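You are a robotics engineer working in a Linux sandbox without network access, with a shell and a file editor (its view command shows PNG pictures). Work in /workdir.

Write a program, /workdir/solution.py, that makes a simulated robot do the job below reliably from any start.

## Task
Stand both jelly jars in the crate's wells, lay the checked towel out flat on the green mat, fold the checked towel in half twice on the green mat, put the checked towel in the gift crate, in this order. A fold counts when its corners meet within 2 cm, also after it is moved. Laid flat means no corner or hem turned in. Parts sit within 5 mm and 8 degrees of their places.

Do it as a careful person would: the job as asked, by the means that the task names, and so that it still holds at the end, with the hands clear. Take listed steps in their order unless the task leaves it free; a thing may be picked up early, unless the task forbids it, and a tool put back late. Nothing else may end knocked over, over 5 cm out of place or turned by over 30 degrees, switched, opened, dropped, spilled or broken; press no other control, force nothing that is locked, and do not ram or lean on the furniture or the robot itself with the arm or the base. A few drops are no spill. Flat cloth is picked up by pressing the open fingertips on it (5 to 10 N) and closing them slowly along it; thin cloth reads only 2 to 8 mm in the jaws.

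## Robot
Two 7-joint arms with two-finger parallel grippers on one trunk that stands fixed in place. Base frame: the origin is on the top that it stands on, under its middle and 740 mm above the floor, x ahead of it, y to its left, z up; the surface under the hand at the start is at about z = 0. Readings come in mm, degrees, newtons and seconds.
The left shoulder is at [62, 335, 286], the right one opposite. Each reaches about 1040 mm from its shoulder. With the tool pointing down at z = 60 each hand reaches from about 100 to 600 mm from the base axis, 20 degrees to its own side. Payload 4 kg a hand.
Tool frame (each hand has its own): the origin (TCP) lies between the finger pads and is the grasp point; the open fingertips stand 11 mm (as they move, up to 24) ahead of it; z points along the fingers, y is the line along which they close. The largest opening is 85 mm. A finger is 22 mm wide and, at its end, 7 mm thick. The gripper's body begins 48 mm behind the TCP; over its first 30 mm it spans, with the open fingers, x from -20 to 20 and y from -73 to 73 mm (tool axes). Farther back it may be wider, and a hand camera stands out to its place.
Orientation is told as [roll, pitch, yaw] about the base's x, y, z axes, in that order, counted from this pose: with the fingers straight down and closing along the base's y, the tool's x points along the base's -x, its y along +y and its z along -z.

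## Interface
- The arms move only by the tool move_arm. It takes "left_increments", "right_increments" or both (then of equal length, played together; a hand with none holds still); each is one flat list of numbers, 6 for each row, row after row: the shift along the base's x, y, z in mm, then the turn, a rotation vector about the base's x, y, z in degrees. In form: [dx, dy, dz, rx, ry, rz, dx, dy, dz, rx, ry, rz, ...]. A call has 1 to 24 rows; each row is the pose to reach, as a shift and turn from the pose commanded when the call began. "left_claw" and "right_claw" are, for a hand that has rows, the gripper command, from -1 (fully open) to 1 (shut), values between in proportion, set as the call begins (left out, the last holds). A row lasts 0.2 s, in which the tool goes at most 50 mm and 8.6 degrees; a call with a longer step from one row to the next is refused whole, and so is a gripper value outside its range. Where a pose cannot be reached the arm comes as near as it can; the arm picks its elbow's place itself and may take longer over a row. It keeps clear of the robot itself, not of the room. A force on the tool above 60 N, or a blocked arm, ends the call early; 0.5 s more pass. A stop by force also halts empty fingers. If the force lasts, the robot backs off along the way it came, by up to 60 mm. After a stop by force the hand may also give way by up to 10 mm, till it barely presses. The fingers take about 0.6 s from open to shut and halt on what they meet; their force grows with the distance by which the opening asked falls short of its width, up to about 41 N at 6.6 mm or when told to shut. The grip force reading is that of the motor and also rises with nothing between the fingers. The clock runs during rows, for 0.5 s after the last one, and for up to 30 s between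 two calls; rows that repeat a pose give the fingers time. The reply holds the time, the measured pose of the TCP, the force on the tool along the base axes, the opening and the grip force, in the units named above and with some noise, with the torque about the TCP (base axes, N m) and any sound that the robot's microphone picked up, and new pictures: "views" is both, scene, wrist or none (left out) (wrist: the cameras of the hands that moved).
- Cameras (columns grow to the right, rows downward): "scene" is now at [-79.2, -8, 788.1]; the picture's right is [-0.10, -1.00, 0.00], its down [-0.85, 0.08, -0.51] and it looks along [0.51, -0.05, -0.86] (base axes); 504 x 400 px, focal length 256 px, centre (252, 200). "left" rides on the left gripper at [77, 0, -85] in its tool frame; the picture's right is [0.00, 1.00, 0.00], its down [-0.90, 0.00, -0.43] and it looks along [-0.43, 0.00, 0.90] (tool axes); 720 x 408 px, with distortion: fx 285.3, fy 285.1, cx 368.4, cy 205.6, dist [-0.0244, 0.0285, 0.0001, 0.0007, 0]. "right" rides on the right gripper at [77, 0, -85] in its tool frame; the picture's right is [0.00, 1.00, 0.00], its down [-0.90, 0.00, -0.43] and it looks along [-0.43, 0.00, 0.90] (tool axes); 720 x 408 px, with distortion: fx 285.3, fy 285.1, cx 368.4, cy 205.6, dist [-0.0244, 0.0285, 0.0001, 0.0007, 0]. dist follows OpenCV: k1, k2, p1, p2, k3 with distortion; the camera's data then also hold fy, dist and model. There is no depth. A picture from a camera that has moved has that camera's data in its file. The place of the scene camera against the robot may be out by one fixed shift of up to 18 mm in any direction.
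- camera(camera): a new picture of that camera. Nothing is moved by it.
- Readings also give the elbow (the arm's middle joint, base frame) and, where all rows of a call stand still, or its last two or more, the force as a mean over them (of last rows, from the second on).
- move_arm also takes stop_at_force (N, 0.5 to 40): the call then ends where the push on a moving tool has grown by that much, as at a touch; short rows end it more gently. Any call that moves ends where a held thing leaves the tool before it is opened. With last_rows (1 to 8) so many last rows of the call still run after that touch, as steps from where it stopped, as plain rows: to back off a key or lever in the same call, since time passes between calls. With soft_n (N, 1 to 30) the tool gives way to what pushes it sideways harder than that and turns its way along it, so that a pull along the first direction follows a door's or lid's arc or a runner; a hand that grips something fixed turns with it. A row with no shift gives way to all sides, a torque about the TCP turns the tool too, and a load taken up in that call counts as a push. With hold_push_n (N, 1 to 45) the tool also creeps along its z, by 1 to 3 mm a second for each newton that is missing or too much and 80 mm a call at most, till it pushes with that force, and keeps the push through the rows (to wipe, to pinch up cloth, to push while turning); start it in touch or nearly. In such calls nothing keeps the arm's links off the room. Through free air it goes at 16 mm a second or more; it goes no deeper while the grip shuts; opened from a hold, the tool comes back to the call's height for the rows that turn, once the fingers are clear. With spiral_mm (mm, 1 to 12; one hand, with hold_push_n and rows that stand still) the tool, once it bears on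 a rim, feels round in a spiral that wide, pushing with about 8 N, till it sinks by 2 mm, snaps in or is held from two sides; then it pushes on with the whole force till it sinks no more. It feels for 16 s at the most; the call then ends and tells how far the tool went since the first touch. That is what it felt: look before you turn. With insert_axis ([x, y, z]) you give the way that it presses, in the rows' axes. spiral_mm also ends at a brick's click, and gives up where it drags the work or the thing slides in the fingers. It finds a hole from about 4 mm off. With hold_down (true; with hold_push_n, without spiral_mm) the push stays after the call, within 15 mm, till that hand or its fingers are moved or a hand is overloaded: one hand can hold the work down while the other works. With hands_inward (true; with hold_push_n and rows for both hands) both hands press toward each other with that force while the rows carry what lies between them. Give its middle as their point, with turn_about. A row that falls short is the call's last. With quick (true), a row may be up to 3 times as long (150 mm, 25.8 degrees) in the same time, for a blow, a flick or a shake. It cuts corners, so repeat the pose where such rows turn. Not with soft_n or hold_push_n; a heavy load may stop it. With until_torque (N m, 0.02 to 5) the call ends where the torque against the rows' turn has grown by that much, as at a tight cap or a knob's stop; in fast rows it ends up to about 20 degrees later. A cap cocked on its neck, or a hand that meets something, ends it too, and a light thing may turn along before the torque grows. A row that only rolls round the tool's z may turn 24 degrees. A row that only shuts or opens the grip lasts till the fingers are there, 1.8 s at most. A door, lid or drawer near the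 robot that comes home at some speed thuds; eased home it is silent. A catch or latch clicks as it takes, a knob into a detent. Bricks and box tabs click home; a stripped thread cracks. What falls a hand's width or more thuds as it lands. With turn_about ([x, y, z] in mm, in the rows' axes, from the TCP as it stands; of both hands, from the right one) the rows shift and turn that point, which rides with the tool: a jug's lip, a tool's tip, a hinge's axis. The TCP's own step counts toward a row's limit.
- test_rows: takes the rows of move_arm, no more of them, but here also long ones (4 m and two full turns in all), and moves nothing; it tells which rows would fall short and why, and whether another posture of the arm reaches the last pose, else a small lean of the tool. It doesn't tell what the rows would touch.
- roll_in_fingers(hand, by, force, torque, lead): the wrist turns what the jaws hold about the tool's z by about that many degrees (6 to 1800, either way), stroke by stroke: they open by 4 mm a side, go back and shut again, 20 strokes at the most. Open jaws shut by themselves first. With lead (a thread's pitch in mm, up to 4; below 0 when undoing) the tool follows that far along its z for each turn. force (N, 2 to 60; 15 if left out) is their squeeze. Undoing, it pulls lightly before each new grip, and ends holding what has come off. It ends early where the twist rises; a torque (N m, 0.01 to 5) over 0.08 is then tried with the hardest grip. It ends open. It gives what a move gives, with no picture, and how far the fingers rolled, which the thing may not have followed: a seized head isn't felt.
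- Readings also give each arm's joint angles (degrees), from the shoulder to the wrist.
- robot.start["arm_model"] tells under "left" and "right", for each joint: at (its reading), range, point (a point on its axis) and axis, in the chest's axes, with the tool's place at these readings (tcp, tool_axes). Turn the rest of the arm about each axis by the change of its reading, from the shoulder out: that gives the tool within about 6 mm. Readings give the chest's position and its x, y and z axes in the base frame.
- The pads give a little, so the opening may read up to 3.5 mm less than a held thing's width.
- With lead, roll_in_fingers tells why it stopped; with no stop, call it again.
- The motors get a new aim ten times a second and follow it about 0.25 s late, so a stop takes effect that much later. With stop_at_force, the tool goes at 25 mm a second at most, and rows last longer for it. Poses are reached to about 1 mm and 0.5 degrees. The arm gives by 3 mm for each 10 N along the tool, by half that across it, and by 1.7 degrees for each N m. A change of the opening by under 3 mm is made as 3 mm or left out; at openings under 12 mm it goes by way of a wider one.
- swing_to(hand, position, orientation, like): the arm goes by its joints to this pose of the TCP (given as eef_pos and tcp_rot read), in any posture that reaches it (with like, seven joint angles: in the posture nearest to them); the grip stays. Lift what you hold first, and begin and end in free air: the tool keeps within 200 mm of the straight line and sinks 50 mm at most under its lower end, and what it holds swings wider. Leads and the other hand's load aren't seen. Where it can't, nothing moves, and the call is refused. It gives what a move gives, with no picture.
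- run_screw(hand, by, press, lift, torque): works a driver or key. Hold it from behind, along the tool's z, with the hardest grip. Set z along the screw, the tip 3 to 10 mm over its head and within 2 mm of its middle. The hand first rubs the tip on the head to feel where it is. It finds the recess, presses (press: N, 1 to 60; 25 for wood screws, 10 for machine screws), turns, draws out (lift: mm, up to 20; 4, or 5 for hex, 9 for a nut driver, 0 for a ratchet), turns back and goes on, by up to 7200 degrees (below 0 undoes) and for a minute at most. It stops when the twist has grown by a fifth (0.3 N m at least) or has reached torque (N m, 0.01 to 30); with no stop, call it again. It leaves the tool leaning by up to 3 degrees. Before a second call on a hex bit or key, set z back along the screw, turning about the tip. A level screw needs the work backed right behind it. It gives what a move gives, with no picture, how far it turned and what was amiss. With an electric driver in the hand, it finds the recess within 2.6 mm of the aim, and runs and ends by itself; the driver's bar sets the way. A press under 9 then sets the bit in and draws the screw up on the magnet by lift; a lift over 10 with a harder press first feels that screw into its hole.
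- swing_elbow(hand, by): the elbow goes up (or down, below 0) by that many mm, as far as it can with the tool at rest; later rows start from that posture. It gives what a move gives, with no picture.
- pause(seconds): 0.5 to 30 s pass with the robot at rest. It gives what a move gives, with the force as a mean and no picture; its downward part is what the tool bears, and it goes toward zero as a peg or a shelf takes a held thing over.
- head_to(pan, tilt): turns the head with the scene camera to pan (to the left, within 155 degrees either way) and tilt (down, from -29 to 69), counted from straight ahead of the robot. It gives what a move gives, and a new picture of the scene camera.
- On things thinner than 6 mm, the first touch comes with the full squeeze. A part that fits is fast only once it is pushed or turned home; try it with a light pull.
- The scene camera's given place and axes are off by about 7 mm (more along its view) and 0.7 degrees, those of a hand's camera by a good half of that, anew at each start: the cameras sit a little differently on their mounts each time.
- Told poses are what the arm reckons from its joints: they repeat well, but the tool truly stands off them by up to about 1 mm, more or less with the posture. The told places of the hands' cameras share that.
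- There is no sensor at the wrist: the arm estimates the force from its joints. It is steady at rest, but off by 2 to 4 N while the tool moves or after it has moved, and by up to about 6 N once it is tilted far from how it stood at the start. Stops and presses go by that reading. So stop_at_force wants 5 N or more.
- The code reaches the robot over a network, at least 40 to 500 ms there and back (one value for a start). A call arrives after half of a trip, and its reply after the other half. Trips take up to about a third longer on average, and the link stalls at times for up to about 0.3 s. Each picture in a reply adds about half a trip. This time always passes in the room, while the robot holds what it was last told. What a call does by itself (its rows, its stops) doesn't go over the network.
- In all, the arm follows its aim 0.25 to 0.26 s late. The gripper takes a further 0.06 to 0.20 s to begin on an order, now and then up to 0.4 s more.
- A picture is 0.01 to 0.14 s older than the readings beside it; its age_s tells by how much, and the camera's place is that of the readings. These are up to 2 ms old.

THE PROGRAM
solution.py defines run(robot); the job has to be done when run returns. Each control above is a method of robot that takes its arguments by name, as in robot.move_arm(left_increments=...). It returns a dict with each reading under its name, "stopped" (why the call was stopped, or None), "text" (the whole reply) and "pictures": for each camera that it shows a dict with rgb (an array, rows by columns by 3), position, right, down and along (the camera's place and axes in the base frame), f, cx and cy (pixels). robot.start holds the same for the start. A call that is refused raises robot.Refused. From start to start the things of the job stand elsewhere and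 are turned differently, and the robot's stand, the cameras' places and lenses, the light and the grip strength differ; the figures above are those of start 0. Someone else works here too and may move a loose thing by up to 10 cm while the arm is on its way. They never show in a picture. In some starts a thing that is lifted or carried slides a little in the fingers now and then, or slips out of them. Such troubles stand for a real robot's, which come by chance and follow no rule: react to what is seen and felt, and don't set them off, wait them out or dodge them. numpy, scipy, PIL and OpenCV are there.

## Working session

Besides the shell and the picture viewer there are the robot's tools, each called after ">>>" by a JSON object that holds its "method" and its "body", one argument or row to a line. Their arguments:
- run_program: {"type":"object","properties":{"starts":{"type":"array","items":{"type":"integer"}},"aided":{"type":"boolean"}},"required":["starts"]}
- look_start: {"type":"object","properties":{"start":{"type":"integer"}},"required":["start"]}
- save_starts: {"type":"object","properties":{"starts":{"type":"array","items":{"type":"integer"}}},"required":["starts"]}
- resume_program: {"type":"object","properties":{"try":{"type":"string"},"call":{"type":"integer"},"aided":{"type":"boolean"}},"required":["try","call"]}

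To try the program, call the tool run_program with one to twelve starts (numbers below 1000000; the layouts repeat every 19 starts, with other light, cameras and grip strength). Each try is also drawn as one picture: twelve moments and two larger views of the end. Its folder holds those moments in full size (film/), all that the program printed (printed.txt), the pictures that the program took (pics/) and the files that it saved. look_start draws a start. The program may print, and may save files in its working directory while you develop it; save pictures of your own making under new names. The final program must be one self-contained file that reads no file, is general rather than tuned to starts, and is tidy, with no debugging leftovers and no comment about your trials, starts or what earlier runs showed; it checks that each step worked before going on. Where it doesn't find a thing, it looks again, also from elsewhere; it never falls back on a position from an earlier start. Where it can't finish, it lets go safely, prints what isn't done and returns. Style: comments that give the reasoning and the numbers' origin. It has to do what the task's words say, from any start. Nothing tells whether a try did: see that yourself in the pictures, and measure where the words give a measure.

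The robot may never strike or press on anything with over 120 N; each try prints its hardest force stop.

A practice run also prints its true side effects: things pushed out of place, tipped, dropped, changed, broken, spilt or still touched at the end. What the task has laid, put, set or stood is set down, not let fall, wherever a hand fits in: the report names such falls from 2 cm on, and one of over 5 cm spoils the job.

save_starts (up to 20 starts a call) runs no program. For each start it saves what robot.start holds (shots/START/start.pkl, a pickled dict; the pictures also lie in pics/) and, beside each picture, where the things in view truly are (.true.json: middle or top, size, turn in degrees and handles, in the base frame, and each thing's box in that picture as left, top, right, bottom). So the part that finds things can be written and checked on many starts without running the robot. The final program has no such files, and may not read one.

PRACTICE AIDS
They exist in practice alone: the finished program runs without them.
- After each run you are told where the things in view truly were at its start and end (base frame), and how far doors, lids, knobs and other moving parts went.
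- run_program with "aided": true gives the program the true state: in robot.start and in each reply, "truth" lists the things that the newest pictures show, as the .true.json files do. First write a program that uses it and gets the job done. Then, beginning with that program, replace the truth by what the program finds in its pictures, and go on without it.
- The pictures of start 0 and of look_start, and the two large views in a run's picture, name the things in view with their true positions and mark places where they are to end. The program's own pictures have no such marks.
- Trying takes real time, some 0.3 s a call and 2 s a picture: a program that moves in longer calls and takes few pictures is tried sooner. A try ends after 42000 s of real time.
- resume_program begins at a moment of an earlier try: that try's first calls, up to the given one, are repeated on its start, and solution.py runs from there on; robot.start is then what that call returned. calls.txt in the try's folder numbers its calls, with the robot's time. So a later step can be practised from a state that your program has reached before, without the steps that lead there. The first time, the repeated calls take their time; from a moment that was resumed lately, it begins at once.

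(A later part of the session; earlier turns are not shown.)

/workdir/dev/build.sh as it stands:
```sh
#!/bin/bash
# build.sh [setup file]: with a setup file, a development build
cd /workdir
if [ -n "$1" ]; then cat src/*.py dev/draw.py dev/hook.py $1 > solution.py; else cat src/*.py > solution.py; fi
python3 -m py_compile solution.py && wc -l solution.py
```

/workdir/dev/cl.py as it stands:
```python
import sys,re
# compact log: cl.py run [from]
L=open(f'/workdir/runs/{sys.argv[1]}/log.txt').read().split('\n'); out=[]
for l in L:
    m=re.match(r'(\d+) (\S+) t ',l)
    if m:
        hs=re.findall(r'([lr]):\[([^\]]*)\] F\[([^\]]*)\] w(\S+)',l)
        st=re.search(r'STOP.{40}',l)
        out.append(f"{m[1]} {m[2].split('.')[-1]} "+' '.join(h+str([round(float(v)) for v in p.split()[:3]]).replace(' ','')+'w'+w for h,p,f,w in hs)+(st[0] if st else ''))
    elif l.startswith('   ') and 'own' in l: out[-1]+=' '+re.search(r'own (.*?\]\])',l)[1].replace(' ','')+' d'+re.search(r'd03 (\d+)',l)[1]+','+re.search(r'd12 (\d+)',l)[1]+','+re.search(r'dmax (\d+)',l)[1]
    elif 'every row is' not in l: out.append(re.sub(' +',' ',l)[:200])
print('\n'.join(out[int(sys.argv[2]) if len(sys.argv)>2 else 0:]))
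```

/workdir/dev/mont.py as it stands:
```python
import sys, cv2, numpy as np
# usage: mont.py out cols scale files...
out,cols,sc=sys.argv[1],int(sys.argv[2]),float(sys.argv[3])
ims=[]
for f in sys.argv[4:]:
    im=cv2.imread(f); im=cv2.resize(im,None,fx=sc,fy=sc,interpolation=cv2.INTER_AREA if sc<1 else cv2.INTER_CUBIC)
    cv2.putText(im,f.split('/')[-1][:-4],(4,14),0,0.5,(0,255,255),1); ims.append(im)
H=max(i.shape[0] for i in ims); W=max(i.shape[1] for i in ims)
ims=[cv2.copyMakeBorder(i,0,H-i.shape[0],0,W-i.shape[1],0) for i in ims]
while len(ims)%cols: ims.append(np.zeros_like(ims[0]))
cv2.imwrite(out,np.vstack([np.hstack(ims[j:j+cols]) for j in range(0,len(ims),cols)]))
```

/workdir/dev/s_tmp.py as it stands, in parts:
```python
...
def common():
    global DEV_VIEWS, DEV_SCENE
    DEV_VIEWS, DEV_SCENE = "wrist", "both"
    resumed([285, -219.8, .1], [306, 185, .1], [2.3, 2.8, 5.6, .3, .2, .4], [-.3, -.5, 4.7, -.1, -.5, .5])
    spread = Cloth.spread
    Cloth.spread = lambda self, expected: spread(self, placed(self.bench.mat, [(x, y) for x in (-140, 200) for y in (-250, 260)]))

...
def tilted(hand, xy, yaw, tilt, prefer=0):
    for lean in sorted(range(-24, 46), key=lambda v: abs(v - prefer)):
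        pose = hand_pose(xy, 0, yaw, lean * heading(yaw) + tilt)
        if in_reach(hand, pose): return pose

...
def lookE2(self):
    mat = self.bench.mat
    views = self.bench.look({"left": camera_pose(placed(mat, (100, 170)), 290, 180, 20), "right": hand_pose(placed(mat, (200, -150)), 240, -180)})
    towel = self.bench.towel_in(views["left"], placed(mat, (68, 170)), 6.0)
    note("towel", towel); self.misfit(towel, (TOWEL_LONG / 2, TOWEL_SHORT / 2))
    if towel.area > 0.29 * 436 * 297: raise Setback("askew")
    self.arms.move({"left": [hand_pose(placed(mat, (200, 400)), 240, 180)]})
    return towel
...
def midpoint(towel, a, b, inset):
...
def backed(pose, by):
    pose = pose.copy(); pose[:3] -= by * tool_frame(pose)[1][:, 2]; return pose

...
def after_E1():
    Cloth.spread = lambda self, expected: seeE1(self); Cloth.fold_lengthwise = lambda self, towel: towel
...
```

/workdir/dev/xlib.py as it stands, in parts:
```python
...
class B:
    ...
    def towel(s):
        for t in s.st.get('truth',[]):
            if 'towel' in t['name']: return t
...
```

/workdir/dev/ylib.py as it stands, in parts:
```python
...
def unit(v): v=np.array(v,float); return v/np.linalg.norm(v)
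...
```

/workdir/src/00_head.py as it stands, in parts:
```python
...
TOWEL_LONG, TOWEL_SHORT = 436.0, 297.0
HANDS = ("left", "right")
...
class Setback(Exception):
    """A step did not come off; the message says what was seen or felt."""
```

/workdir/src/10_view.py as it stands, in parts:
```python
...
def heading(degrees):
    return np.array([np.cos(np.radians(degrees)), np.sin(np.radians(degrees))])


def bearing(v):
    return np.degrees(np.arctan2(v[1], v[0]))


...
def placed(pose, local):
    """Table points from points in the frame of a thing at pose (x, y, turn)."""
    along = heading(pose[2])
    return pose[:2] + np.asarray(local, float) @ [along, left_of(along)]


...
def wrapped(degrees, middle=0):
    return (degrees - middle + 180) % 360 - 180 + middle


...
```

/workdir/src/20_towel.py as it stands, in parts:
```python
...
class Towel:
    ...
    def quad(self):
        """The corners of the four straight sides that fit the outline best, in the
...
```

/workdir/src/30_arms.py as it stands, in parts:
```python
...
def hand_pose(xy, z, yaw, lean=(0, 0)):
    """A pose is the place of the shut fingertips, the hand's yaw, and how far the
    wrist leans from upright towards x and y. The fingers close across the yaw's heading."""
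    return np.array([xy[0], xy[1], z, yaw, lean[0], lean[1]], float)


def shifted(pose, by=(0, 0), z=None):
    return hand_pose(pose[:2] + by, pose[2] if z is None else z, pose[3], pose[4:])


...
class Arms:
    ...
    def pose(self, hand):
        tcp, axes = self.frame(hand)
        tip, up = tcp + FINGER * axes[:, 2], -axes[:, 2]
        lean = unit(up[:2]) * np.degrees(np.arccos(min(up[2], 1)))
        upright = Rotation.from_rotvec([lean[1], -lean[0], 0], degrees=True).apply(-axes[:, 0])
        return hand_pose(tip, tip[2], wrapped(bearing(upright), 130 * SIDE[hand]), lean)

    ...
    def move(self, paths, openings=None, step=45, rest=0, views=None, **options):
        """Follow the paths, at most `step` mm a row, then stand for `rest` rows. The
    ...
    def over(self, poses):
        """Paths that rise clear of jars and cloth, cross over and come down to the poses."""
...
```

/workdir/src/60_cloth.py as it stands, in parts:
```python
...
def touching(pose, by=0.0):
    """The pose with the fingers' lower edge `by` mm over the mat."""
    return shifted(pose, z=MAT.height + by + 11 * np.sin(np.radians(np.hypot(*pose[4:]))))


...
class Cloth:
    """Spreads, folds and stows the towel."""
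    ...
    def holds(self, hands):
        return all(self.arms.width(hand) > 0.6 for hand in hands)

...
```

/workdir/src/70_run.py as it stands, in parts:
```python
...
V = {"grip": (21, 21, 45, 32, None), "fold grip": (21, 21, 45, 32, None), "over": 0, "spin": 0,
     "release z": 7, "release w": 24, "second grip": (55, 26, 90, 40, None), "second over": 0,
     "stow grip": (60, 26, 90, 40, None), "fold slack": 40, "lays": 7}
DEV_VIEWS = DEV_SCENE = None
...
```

>>> {"method": "resume_program", "body": {
  "try": "006_start5",
  "call": 103,
  "aided": true
}}

```text
start 5: the program ran to its end; ended at 374 s after 50 calls; force stops 0; side effects: none; picture: runs/023_start5/film.png
truly, at the start (base frame, mm): cactus jelly jar middle [276.0, 435.0, 41.0], turned -103.0 degrees; cactus jelly jar middle [405.0, 373.0, 41.0], turned 177.0 degrees; checked towel middle [578.0, -328.0, 23.0], its own corners [[662.0, -442.0, 20.0], [566.0, -426.0, 1.0], [465.0, -234.0, 9.0], [634.0, -407.0, 37.0]], 21% lying open; green mat top [285.0, -220.0, 2.0], turned 90.0 degrees; gift crate top [269.0, 185.0, 5.0], turned 90.0 degrees; gift crate middle [303.0, 185.0, 20.0], turned 90.0 degrees
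truly, at the end (base frame, mm): cactus jelly jar middle [445.0, 251.0, 46.0], turned -126.0 degrees; cactus jelly jar middle [446.0, 116.0, 46.0], turned 170.0 degrees; checked towel middle [299.0, 159.0, 19.0], its own corners [[292.0, 56.0, 9.0], [320.0, 68.0, 1.0], [168.0, 108.0, 6.0], [191.0, 109.0, 8.0]], 30% lying open; green mat top [285.0, -220.0, 2.0], turned 90.0 degrees; gift crate top [272.0, 185.0, 5.0], turned 90.0 degrees; gift crate middle [306.0, 185.0, 20.0], turned 90.0 degrees; press lever middle [190.0, 530.0, 25.0], turned 180.0 degrees; press lid middle [348.0, 565.0, 21.0], turned 90.0 degrees
0.97 | 0.51[16,11,292,286] | 0.29 | 0.50 | sim 374s wall 953s
```

```bash
cd /workdir; python3 dev/cl.py 023_start5 | cut -c1-200 | head -48; cd runs/023_start5; ls p0*left.png | tr '\n' ' '
```

```text
2 look l[420,200,260]w85.2 r[462,-214,299]w85.2
TOWEL 2 area 0.97 open 0.98 top 15.0 own [[174, -423, 5], [456, -417, 3], [461, 10, 13], [183, 3, 3]] d03 426 d12 427 d01 282 d23 278 dmax 520
NOTE quad [[165.0, -424.0], [460.0, -418.0], [467.0, 14.0], [176.0, 14.0]] sides [294.6 432.1 291.4 437.6] lacking [6.8 4. 5.4 7.5] area 0.975
3 tidy 
NOTE tidy [-11.4, 46.9, -59.4, 57.7, 23.2, 114.1, 141.0] [355.9, -399.1, 577.1] 266.2
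NOTE midpoint [ 195.5 -206.3] shift 0.9 depth 24.8
NOTE midpoint [ 438.5 -203. ] shift -1.4 depth 25.3
5 pinch3 l[222,-160,154]w51.2 r[442,-204,158]w51.2
6 pinch3 l[196,-207,62]w51.2 r[439,-202,62]w51.2
7 pinch3 l[196,-206,8]w51.2 r[438,-204,8]w51.2 [[174,-423,5],[456,-417,3],[461,10,13],[183,3,3]] d426,427,520
8 pinch3 l[196,-206,1]w51.5 r[439,-204,2]w51.2 [[174,-423,5],[456,-417,3],[461,10,13],[183,3,3]] d426,427,520
9 pinch3 l[196,-207,4]w23.5 r[440,-204,4]w25.5 [[169,-411,8],[460,-408,3],[467,-3,13],[183,-11,3]] d400,405,505
10 pinch3 l[196,-207,5]w2.5 r[440,-203,4]w2.8 [[170,-403,8],[461,-399,3],[465,-9,12],[181,-19,3]] d384,390,492
11 pinch3 l[195,-206,22]w2.5 r[439,-204,26]w2.8 [[170,-402,8],[461,-399,3],[466,-10,12],[181,-19,3]] d383,389,491
12 hang_and_lay l[195,69,214]w2.5 r[438,70,215]w2.8 [[169,52,16],[454,68,15],[461,80,15],[181,70,21]] d22,14,293
13 hang_and_lay l[195,-182,13]w2.5 r[438,-182,13]w2.8 [[164,10,3],[456,13,6],[466,15,12],[180,10,5]] d16,12,302
14 hang_and_lay l[196,-190,13]w36.5 r[439,-190,13]w35.5 [[164,10,3],[456,14,7],[466,15,12],[180,9,5]] d16,11,302
15 hang_and_lay l[195,-190,71]w36.5 r[438,-190,70]w35.5
16 look l[317,1,212]w84.8 r[465,-409,240]w84.8
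TOWEL 16 area 0.51 open 0.51 top 18.0 own [[164, 10, 3], [456, 14, 7], [466, 15, 12], [180, 9, 5]] d03 16 d12 11 d01 292 d23 286 dmax 302
NOTE quad [[172.0, -202.0], [465.0, -201.0], [469.0, 22.0], [160.0, 18.0]] sides [293.1 223.2 308.5 220.8] lacking [1.5 1.6 5. 9.7] area 1.016
NOTE midpoint [ 317.5 -176.8] shift -0.5 depth 21.7
NOTE midpoint [319.9 -4.9] shift -5.2 depth 25.9
18 slide l[319,14,53]w50.8 r[318,-197,63]w50.8
19 slide l[319,5,11]w50.8 [[164,10,3],[456,14,7],[466,15,12],[180,9,5]] d16,11,302
20 slide l[320,4,6]w50.8 [[164,10,3],[456,14,7],[466,15,12],[180,9,5]] d16,11,302
21 slide l[319,-10,5]w50.8 [[164,10,3],[455,13,7],[464,14,13],[182,9,5]] d18,11,300
22 slide l[319,-3,33]w50.8 [[164,10,3],[455,13,7],[465,13,13],[182,9,5]] d18,12,301
23 pinch3 l[320,16,35]w50.8 r[318,-194,33]w50.8
24 pinch3 l[319,11,10]w50.8 r[317,-192,8]w50.8 [[164,10,3],[455,13,7],[465,13,13],[182,9,5]] d18,12,301
25 pinch3 l[319,10,4]w50.8 r[318,-191,4]w50.8 [[164,10,3],[455,13,7],[465,13,13],[182,9,5]] d18,12,301
26 pinch3 l[321,9,6]w22.0 r[317,-190,5]w23.5 [[169,12,3],[452,13,10],[454,15,13],[197,12,5]] d28,4,285
27 pinch3 l[320,9,6]w3.5 r[318,-190,5]w3.5 [[170,6,3],[451,8,11],[445,15,10],[203,8,5]] d33,9,281
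28 pinch3 l[319,10,24]w2.0 r[317,-191,26]w3.5 [[169,4,3],[451,7,11],[443,13,11],[201,7,5]] d32,10,282
29 hang_and_lay l[253,-162,144]w2.0 r[454,-161,144]w3.5 [[287,-191,3],[366,-54,22],[250,-121,25],[258,-168,21]] d41,134,159
30 hang_and_lay l[253,-4,17]w2.0 r[452,-2,14]w4.0 [[315,-186,3],[363,-44,4],[256,-114,3],[266,-128,3]] d76,128,150
31 hang_and_lay l[253,6,14]w36.0 r[452,6,13]w36.0 [[314,-187,3],[363,-45,5],[255,-114,3],[265,-127,3]] d77,128,150
32 hang_and_lay l[253,6,70]w36.0 r[452,6,70]w36.0
33 look l[349,-50,162]w85.2 r[485,-370,240]w85.2
TOWEL 33 area 0.29 open 0.3 top 40.0 own [[314, -187, 3], [363, -45, 5], [255, -114, 3], [265, -127, 3]] d03 77 d12 128 d01 150 d23 16 dmax 150
NOTE quad [[261.0, -210.0], [486.0, -130.0], [460.0, 14.0], [244.0, 17.0]] sides [239.3 145.9 215.8 228.1] lacking [65.3 5. 3.3 4.2] area 1.142
34 lookE2 l[484,181,240]w85.2
36 straddle l[435,-6,70]w48.5 r[268,-4,70]w48.5
37 straddle l[434,-5,11]w48.5 r[269,-3,10]w48.5
38 straddle l[434,-7,2]w48.8 r[269,-3,2]w48.8 [[314,-186,3],[363,-45,4],[255,-114,3],[266,-128,3]] d75,128,149
39 straddle l[435,-6,4]w38.8 r[269,-4,4]w38.5 [[314,-186,3],[363,-45,5],[255,-114,3],[272,-128,3]] d72,128,149
40 straddle l[436,-17,6]w26.0 r[269,-14,5]w26.0 [[314,-188,3],[364,-45,6],[255,-117,3],[272,-129,3]] d72,131,152
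41 straddle l[434,-25,5]w15.2 r[268,-21,5]w14.0 [[311,-190,3],[364,-45,6],[255,-121,3],[270,-133,3]] d70,133,154
p002_look_left.png p007_pinch3_left.png p008_pinch3_left.png p009_pinch3_left.png p010_pinch3_left.png p011_pinch3_left.png p012_hang_and_lay_left.png p013_hang_and_lay_left.png p014_hang_and_lay_left.png p016_look_left.png p019_slide_left.png p020_slide_left.png p021_slide_left.png p022_slide_left.png p024_pinch3_left.png p025_pinch3_left.png p026_pinch3_left.png p027_pinch3_left.png p028_pinch3_left.png p029_hang_and_lay_left.png p030_hang_and_lay_left.png p031_hang_and_lay_left.png p033_look_left.png p038_straddle_left.png p039_straddle_left.png p040_straddle_left.png p041_straddle_left.png p042_straddle_left.png p044_carry_left.png p045_carry_left.png p046_carry_left.png p047_releaseZ_left.png p048_releaseZ_left.png p049_releaseZ_left.png p050_look_left.png 
```

```bash
cd /workdir; R=runs/023_start5; python3 dev/mont.py view/m.png 3 0.8 $R/p016_look_left.png $R/p02[0-2]_slide_left.png $R/p02[5-8]_pinch3_left.png $R/p029_hang_and_lay_left.png $R/p028_pinch3_right.png $R/p029_hang_and_lay_right.png $R/p033_look_left.png
```

```text
(no output)
```

View /workdir/view/m.png

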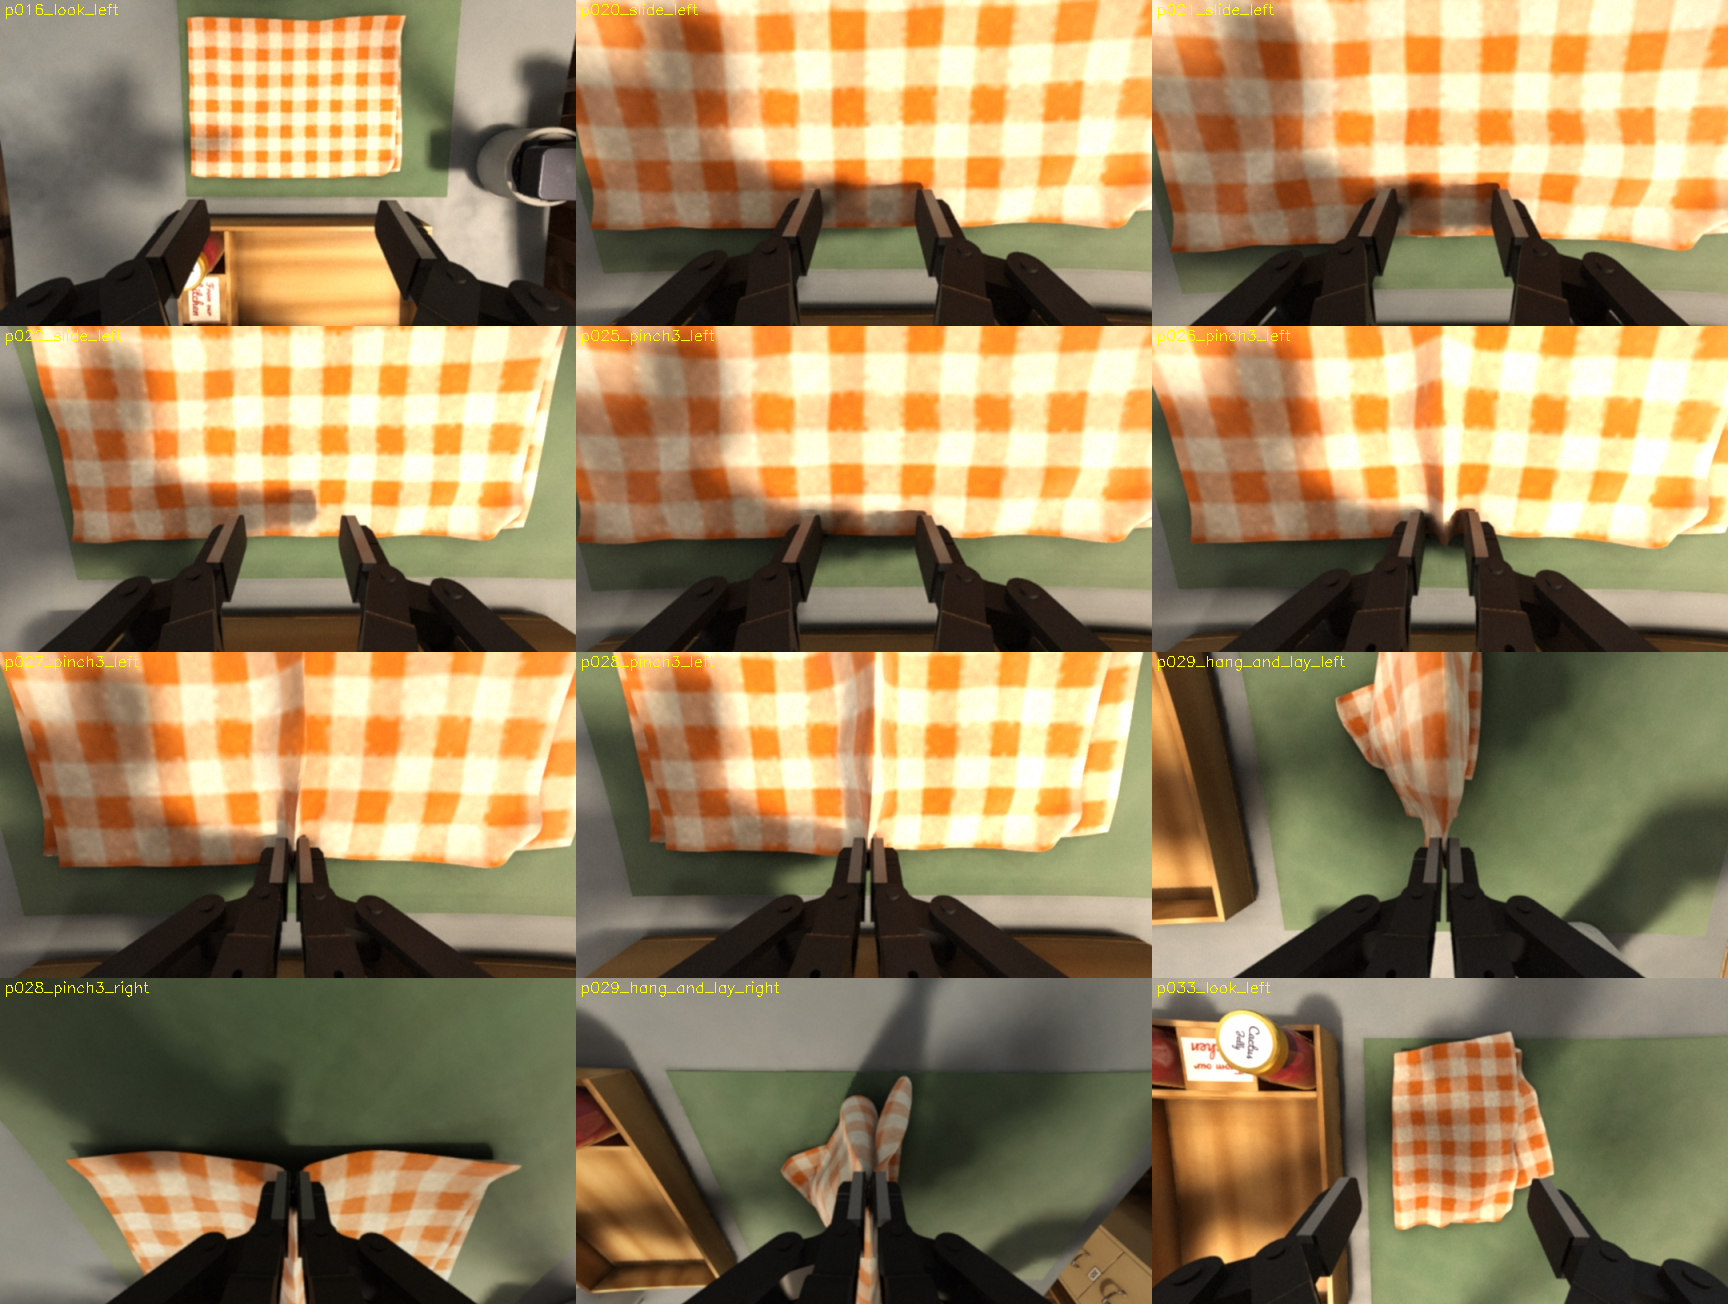

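```bash
cd /workdir; cat > dev/x13.py <<'E'
def pinch3(self, poses, opening, press, over=True):
    arms = self.arms
    if over: arms.move(arms.over({hand: backed(touching(pose), 60) for hand, pose in poses.items()}), dict.fromkeys(poses, opening))
    else: arms.move({hand: [backed(touching(pose), 40)] for hand, pose in poses.items()}, dict.fromkeys(poses, opening))
    arms.move({hand: [backed(touching(pose), 6)] for hand, pose in poses.items()}, step=35)
    arms.move(dict.fromkeys(poses, []), rest=3, hold_push_n=press, views=DEV_VIEWS)
    arms.move(dict.fromkeys(poses, []), dict.fromkeys(poses, opening / 2), rest=2, hold_push_n=press, views=DEV_VIEWS)
    arms.move(dict.fromkeys(poses, []), dict.fromkeys(poses, 0), rest=3, hold_push_n=press, views=DEV_VIEWS)
    arms.move({hand: [shifted(arms.pose(hand), z=28)] for hand in poses}, step=15, views=DEV_VIEWS)
    if not self.holds(poses): raise Setback("the fingers shut on nothing")

def probeT2(self, towel):
    arms, mat = self.arms, self.bench.mat
    nr, fr, fl, nl = towel.quad()
    crease, hem = midpoint(towel, nr, fr, 0), midpoint(towel, fl, nl, 0)
    out = unit(hem - crease)
    poses = {"left": tilted("left", hem - V["hem in"] * out, bearing(out), 0, V["lean2"]), "right": tilted("right", crease + V["crease in"] * out, bearing(out) - 360, 0, V["crease lean"])}
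    arms.move(arms.over({h: backed(touching(p), 60) for h, p in poses.items()}), dict.fromkeys(HANDS, V["open2"]))
    pinch3(self, {"right": poses["right"]}, V["open2"], V["press2"], False)
    for z in (30, 55, 80, 105):
        arms.move({"right": [shifted(poses["right"], z * z / 840 * out, z=z)], "left": []}, step=15, views="wrist")
    arms.move({"right": [shifted(poses["right"], 5 * out, z=V["tent"])], "left": []}, step=15, views="wrist")
    pinch3(self, {"left": poses["left"]}, V["open2"], V["press2"], False)
    goal, turn, drop = np.r_[placed(mat, (68, 218)), mat[2] + 90], wrapped(mat[2] + 180 - bearing(out)), TOWEL_SHORT / 2 - V["open2"] / 2
    start = np.mean([poses[h][:2] for h in HANDS], 0); way = heading(goal[2])
    def at(hand, middle, part, z):
        pivot = np.r_[0, 0, part * turn]
        return hand_pose(middle + placed(pivot, poses[hand][:2] - start), z, poses[hand][3] + part * turn, placed(pivot, poses[hand][4:]))
    run = V["run"] * drop; first = goal[:2] - run * way
    arms.move({hand: [at(hand, start, 0, 60), at(hand, start, 0, drop + 22)] for hand in HANDS}, step=25, views="wrist", rest=2)
    arms.move({hand: [at(hand, start + p * (first - start), p, drop + 22) for p in (.33, .67, 1)] for hand in HANDS}, step=28, views="wrist", rest=2)
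    arms.move({hand: [at(hand, goal[:2] - back * way, 1, z) for back, z in ((0.66 * run, 0.76 * drop), (22, 32), (0, V["end z"]))] for hand in HANDS}, step=22, views="wrist")
    arms.move({hand: [shifted(arms.pose(hand), 8 * way)] for hand in HANDS}, dict.fromkeys(HANDS, 36), rest=1, views="wrist")
    arms.move({hand: [shifted(arms.pose(hand), z=70)] for hand in HANDS}, step=30)
    return lookE2(self)
Cloth.fold_across = probeT2
E
cat > dev/s7.py <<'E'
def setup(k):
    common(); after_E1()
    V.update({"inset": 25, "open1": 51, "run": 1.3, "end z": 13, "hem in": 36, "crease in": 8, "lean2": 6, "crease lean": -6, "open2": 51, "press2": 8, "tent": 65,
              "most tilt": 1.8, "parts": (.22, .45, .7, 1), "thick3": 5.2,
              "open3": 48, "outside3": 4, "insets3": (25, 25), "press3": 10, "tilt3": 6, "end y3": 10, "wall z": 15, "release w3": 44})
E
cat dev/x8.py dev/x9.py dev/x10.py dev/x11.py dev/x12.py dev/x13.py dev/s7.py > dev/s_tmp.py; dev/build.sh dev/s_tmp.py; sed -n 117,121p runs/023_start5/calls.txt | cut -c1-120
```

```text
1957 solution.py
117 296.0 s move_arm
118 297.2 s move_arm
119 301.4 s move_arm
120 302.0 s test_rows
121 306.8 s move_arm
```

>>> {"method": "resume_program", "body": {
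  "try": "023_start5",
  "call": 119,
  "aided": true
}}

```text
start 5: the program ran to its end; ended at 388 s after 41 calls; force stops 0; side effects: none; picture: runs/024_start5/film.png
truly, at the start (base frame, mm): cactus jelly jar middle [276.0, 435.0, 41.0], turned -103.0 degrees; cactus jelly jar middle [405.0, 373.0, 41.0], turned 177.0 degrees; checked towel middle [578.0, -328.0, 23.0], its own corners [[662.0, -442.0, 20.0], [566.0, -426.0, 1.0], [465.0, -234.0, 9.0], [634.0, -407.0, 37.0]], 21% lying open; green mat top [285.0, -220.0, 2.0], turned 90.0 degrees; gift crate top [269.0, 185.0, 5.0], turned 90.0 degrees; gift crate middle [303.0, 185.0, 20.0], turned 90.0 degrees
truly, at the end (base frame, mm): cactus jelly jar middle [445.0, 251.0, 46.0], turned -126.0 degrees; cactus jelly jar middle [446.0, 116.0, 46.0], turned 170.0 degrees; checked towel middle [301.0, 160.0, 18.0], its own corners [[328.0, 47.0, 3.0], [347.0, 49.0, 3.0], [161.0, 118.0, 6.0], [194.0, 121.0, 8.0]], 33% lying open; green mat top [285.0, -220.0, 2.0], turned 90.0 degrees; gift crate top [272.0, 185.0, 5.0], turned 90.0 degrees; gift crate middle [306.0, 185.0, 20.0], turned 90.0 degrees; press lever middle [190.0, 530.0, 25.0], turned 180.0 degrees; press lid middle [348.0, 565.0, 21.0], turned 90.0 degrees
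0.51 | 0.27 | 0.49 | sim 388s wall 541s
```

```bash
cd /workdir; python3 dev/cl.py 024_start5 | cut -c1-200 | head -48; cd runs/024_start5; ls p0*.png | tr '\n' ' '
```

```text
TOWEL 0 area 0.51 open 0.51 top 18.0 own [[164, 10, 3], [456, 14, 7], [466, 15, 12], [180, 9, 5]] d03 16 d12 11 d01 292 d23 286 dmax 302
NOTE quad [[172.0, -202.0], [465.0, -201.0], [469.0, 22.0], [160.0, 18.0]] sides [293.3 223.2 308.6 220.8] lacking [1.3 2. 5. 9.8] area 1.017
NOTE midpoint [ 317.6 -176.8] shift -0.7 depth 21.5
NOTE midpoint [320. -4.9] shift -5.3 depth 25.9
1 probeT2 l[320,-9,62]w50.8 r[317,-196,63]w50.8
2 pinch3 r[318,-195,43]w50.8
3 pinch3 r[318,-190,9]w50.8
4 pinch3 r[318,-190,2]w51.2 [[164,10,3],[456,13,7],[466,15,12],[180,9,5]] d16,11,302
5 pinch3 r[318,-190,5]w22.5 [[163,6,3],[456,10,7],[466,7,13],[180,4,5]] d17,12,303
6 pinch3 r[318,-190,5]w4.5 [[163,1,3],[456,8,9],[465,4,16],[180,-1,5]] d17,12,302
7 pinch3 r[318,-190,24]w4.0 [[164,0,3],[456,6,9],[465,2,15],[181,-3,5]] d17,12,301
8 probeT2 l[320,-9,62]w50.8 r[318,-190,30]w4.0 [[164,-2,3],[456,6,8],[465,0,11],[182,-4,6]] d18,11,301
9 probeT2 l[320,-9,62]w50.8 r[318,-186,55]w4.0 [[166,-8,3],[455,1,8],[465,-4,10],[183,-10,6]] d17,11,299
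10 probeT2 l[320,-9,62]w50.8 r[318,-183,80]w4.0 [[167,-21,3],[454,-9,8],[463,-15,9],[185,-21,5]] d18,11,296
11 probeT2 l[320,-9,62]w50.8 r[318,-177,105]w4.0 [[170,-34,3],[454,-21,5],[462,-29,6],[187,-33,5]] d17,11,292
12 probeT2 l[320,-9,63]w50.8 r[318,-186,64]w4.0 [[170,-34,3],[453,-22,8],[463,-29,9],[187,-33,5]] d17,12,293
13 pinch3 l[319,-11,43]w50.8
14 pinch3 l[319,-14,9]w50.8
15 pinch3 l[320,-15,2]w51.2 [[170,-34,3],[453,-22,8],[463,-29,9],[187,-33,5]] d17,12,293
16 pinch3 l[321,-16,6]w26.0 [[170,-34,3],[452,-22,9],[455,-22,11],[198,-29,5]] d29,4,285
17 pinch3 l[321,-16,6]w3.2 [[171,-34,3],[452,-22,10],[448,-19,10],[202,-27,5]] d32,5,281
18 pinch3 l[319,-15,23]w2.8 [[171,-34,3],[451,-23,11],[446,-18,9],[202,-27,5]] d32,7,280
19 probeT2 l[320,-15,146]w2.8 r[318,-190,146]w4.0 [[226,-58,3],[406,-60,11],[335,4,23],[295,-5,29]] d91,96,180
20 probeT2 l[265,-162,145]w2.8 r[441,-161,144]w4.0 [[276,-143,3],[371,-55,10],[248,-124,24],[260,-181,25]] d47,142,169
21 probeT2 l[265,-1,14]w3.2 r[441,-1,13]w4.5 [[298,-166,3],[369,-48,7],[253,-117,3],[268,-123,10]] d53,135,138
22 probeT2 l[265,6,13]w36.5 r[440,7,13]w36.5 [[298,-166,3],[369,-50,9],[253,-117,3],[268,-126,9]] d50,134,136
23 probeT2 l[266,7,70]w36.5 r[441,6,71]w36.5
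24 look l[349,-50,162]w84.8 r[485,-370,239]w85.2
TOWEL 24 area 0.27 open 0.29 top 48.0 own [[298, -166, 3], [369, -50, 9], [253, -117, 3], [268, -126, 10]] d03 50 d12 134 d01 136 d23 19 dmax 136
NOTE quad [[254.0, -206.0], [482.0, -119.0], [450.0, 18.0], [242.0, 17.0]] sides [244.1 141.1 207.2 222.9] lacking [71.3 2.4 4.4 5.2] area 1.096
25 lookE2 l[484,180,240]w84.8
27 straddle l[425,-2,69]w48.0 r[267,-3,70]w48.5
28 straddle l[424,-2,11]w48.0 r[268,-3,11]w48.5
29 straddle l[425,-3,3]w48.5 r[268,-2,2]w48.8 [[297,-167,3],[369,-49,8],[253,-117,3],[267,-126,13]] d52,135,138
30 straddle l[425,-3,4]w38.8 r[268,-4,4]w38.0 [[300,-170,3],[369,-50,9],[253,-117,3],[271,-125,13]] d54,134,139
31 straddle l[426,-14,5]w25.2 r[268,-14,5]w26.8 [[302,-172,3],[369,-50,9],[253,-119,3],[273,-127,11]] d54,135,139
32 straddle l[425,-20,5]w13.5 r[268,-24,5]w13.5 [[301,-172,3],[369,-50,10],[261,-130,3],[274,-135,14]] d47,135,140
33 straddle l[426,-29,5]w4.0 r[267,-26,8]w6.0 [[300,-173,3],[369,-53,9],[264,-131,3],[271,-135,19]] d50,131,139
34 straddle l[423,-29,22]w4.0 r[266,-30,23]w2.8
35 carry l[346,-5,135]w4.0 r[189,-5,134]w2.8 [[338,-147,3],[363,-40,11],[172,5,10],[205,-13,21]] d190,196,225
36 carry l[345,147,96]w4.0 r[188,147,97]w2.8 [[334,-40,3],[351,8,3],[163,66,17],[196,63,27]] d174,197,202
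37 carry l[346,225,20]w4.0 r[187,225,21]w2.8 [[329,46,4],[347,48,3],[161,118,6],[194,121,8]] d154,199,199
38 releaseZ l[345,237,20]w22.0 r[188,235,20]w21.5 [[328,47,3],[347,49,3],[161,118,6],[194,121,8]] d153,198,198
39 releaseZ l[346,248,20]w43.5 r[188,247,20]w43.5 [[328,47,3],[347,49,3],[161,118,6],[194,121,8]] d153,198,198
40 releaseZ l[346,248,75]w44.0 r[189,247,75]w43.5 [[328,47,3],[347,49,3],[161,118,6],[194,121,8]] d153,198,198
41 look l[320,205,216]w85.2 r[420,-380,260]w85.2 [[328,47,3],[347,49,3],[161,118,6],[194,121,8]] d153,198,198
TOWEL 41 area 0.49 open 0.33 top 47.0 own [[328, 47, 3], [347, 49, 3], [161, 118, 6], [194, 121, 8]] d03 153 d12 198 d01 19 d23 33 dmax 198
NOTE quad [[126.0, 31.0], [491.0, 61.0], [491.0, 298.0], [125.0, 297.0]] sides [366.1 237. 366.2 267. ] lacking [77.9 26.8 32.4 3.9] area 1.97
p004_pinch3_right.png p005_pinch3_right.png p006_pinch3_right.png p007_pinch3_right.png p008_probeT2_left.png p008_probeT2_right.png p009_probeT2_left.png p009_probeT2_right.png p010_probeT2_left.png p010_probeT2_right.png p011_probeT2_left.png p011_probeT2_right.png p012_probeT2_left.png p012_probeT2_right.png p015_pinch3_left.png p016_pinch3_left.png p017_pinch3_left.png p018_pinch3_left.png p019_probeT2_left.png p019_probeT2_right.png p020_probeT2_left.png p020_probeT2_right.png p021_probeT2_left.png p021_probeT2_right.png p022_probeT2_left.png p022_probeT2_right.png p024_look_left.png p024_look_right.png p029_straddle_left.png p029_straddle_right.png p030_straddle_left.png p030_straddle_right.png p031_straddle_left.png p031_straddle_right.png p032_straddle_left.png p032_straddle_right.png p033_straddle_left.png p033_straddle_right.png p035_carry_left.png p035_carry_right.png p036_carry_left.png p036_carry_right.png p037_carry_left.png p037_carry_right.png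 p038_releaseZ_left.png p038_releaseZ_right.png p039_releaseZ_left.png p039_releaseZ_right.png p040_releaseZ_left.png p040_releaseZ_right.png p041_look_left.png p041_look_right.png 
```

```bash
cd /workdir; R=runs/024_start5; python3 dev/mont.py view/m.png 3 0.7 $R/p009_probeT2_left.png $R/p01[12]_probeT2_left.png $R/p01[568]_pinch3_left.png $R/p009_probeT2_right.png $R/p011_probeT2_right.png $R/p019_probeT2_right.png
```

```text
(no output)
```

View /workdir/view/m.png

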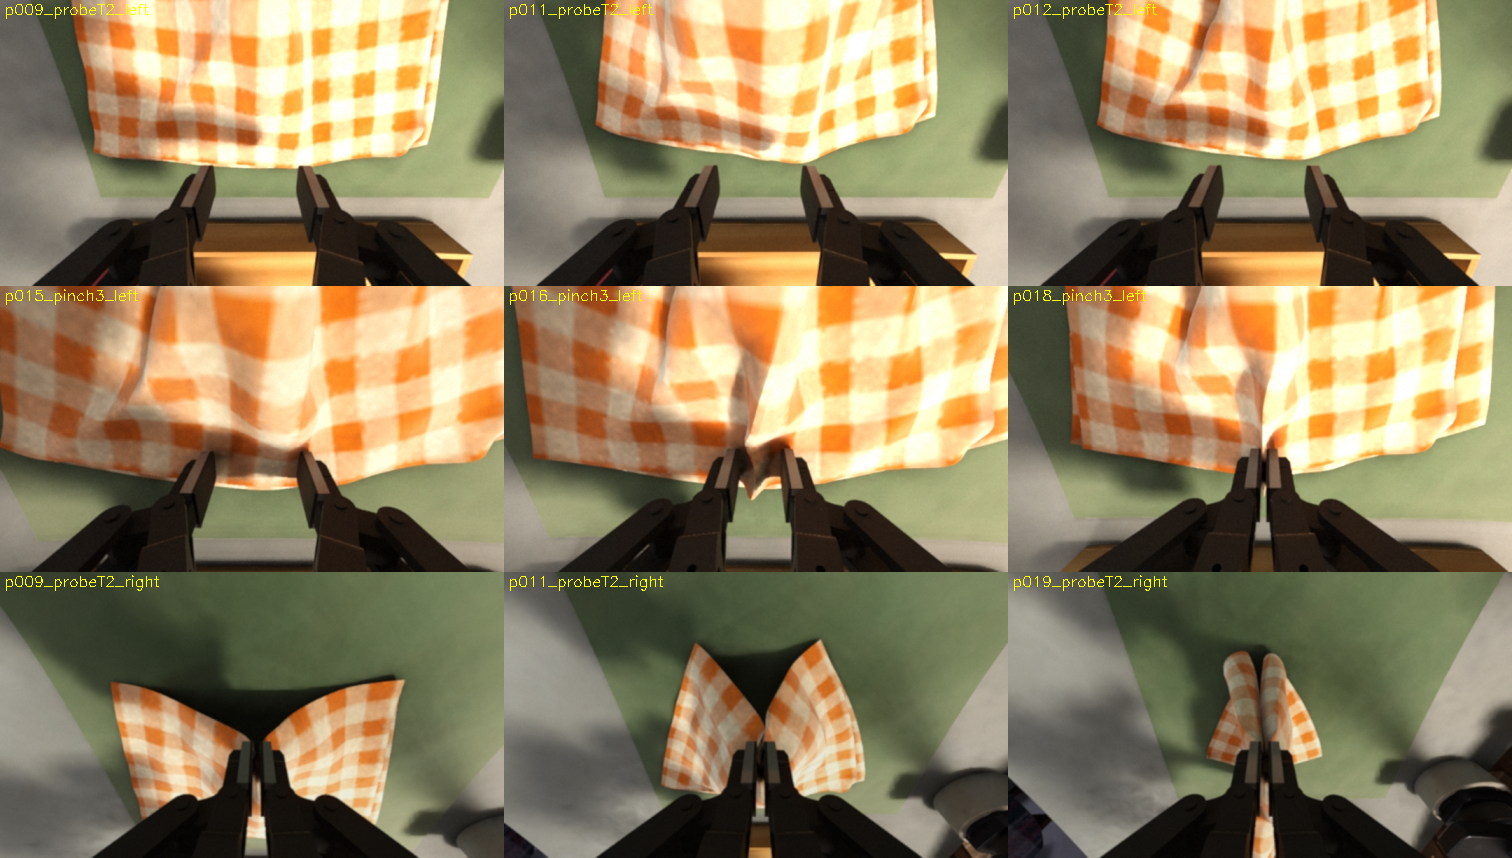

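```bash
cd /workdir; ls runs/016_start5/p0*.png runs/020_start5/p0*.png | xargs -n1 basename | tr '\n' ' '; python3 dev/mont.py view/m.png 3 0.8 runs/016_start5/p018_look_right.png runs/016_start5/p028*right.png runs/016_start5/p033*right.png runs/020_start5/p009*right.png runs/020_start5/p015*right.png runs/020_start5/p016*right.png runs/020_start5/p017*right.png runs/020_start5/p019*right.png runs/020_start5/p035*right.png
```

```text
p005_pinch2_left.png p005_pinch2_right.png p006_pinch2_left.png p006_pinch2_right.png p007_pinch2_left.png p007_pinch2_right.png p008_pinch2_left.png p008_pinch2_right.png p009_pinch2_left.png p009_pinch2_right.png p011_foldZ2_left.png p011_foldZ2_right.png p011_foldZ2_scene.png p012_foldZ2_left.png p012_foldZ2_right.png p012_foldZ2_scene.png p013_foldZ2_left.png p013_foldZ2_right.png p013_foldZ2_scene.png p014_foldZ2_left.png p014_foldZ2_right.png p014_foldZ2_scene.png p015_releaseZ_left.png p015_releaseZ_right.png p016_releaseZ_left.png p016_releaseZ_right.png p017_releaseZ_left.png p017_releaseZ_right.png p018_look_left.png p018_look_right.png p022_pinch2_left.png p022_pinch2_right.png p023_pinch2_left.png p023_pinch2_right.png p024_pinch2_left.png p024_pinch2_right.png p025_pinch2_left.png p025_pinch2_right.png p026_pinch2_left.png p026_pinch2_right.png p028_stowZ_left.png p028_stowZ_right.png p028_stowZ_scene.png p029_stowZ_left.png p029_stowZ_right.png p029_stowZ_scene.png p030_stowZ_left.png p030_stowZ_right.png p030_stowZ_scene.png p031_releaseZ_left.png p031_releaseZ_right.png p032_releaseZ_left.png p032_releaseZ_right.png p033_releaseZ_left.png p033_releaseZ_right.png p005_straddle_left.png p005_straddle_right.png p006_straddle_left.png p006_straddle_right.png p007_straddle_left.png p007_straddle_right.png p008_straddle_left.png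 p008_straddle_right.png p009_straddle_left.png p009_straddle_right.png p011_foldZ2_left.png p011_foldZ2_right.png p011_foldZ2_scene.png p012_foldZ2_left.png p012_foldZ2_right.png p012_foldZ2_scene.png p013_foldZ2_left.png p013_foldZ2_right.png p013_foldZ2_scene.png p014_foldZ2_left.png p014_foldZ2_right.png p014_foldZ2_scene.png p015_releaseZ_left.png p015_releaseZ_right.png p016_releaseZ_left.png p016_releaseZ_right.png p017_releaseZ_left.png p017_releaseZ_right.png p018_releaseZ_left.png p018_releaseZ_right.png p019_look_left.png p019_look_right.png p023_straddle_left.png p023_straddle_right.png p024_straddle_left.png p024_straddle_right.png p025_straddle_left.png p025_straddle_right.png p026_straddle_left.png p026_straddle_right.png p027_straddle_left.png p027_straddle_right.png p029_carry_left.png p029_carry_right.png p030_carry_left.png p030_carry_right.png p031_carry_left.png p031_carry_right.png p032_releaseZ_left.png p032_releaseZ_right.png p033_releaseZ_left.png p033_releaseZ_right.png p034_releaseZ_left.png p034_releaseZ_right.png p035_look_left.png p035_look_right.png p039_straddle_left.png p039_straddle_right.png p040_straddle_left.png p040_straddle_right.png p041_straddle_left.png p041_straddle_right.png 
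```

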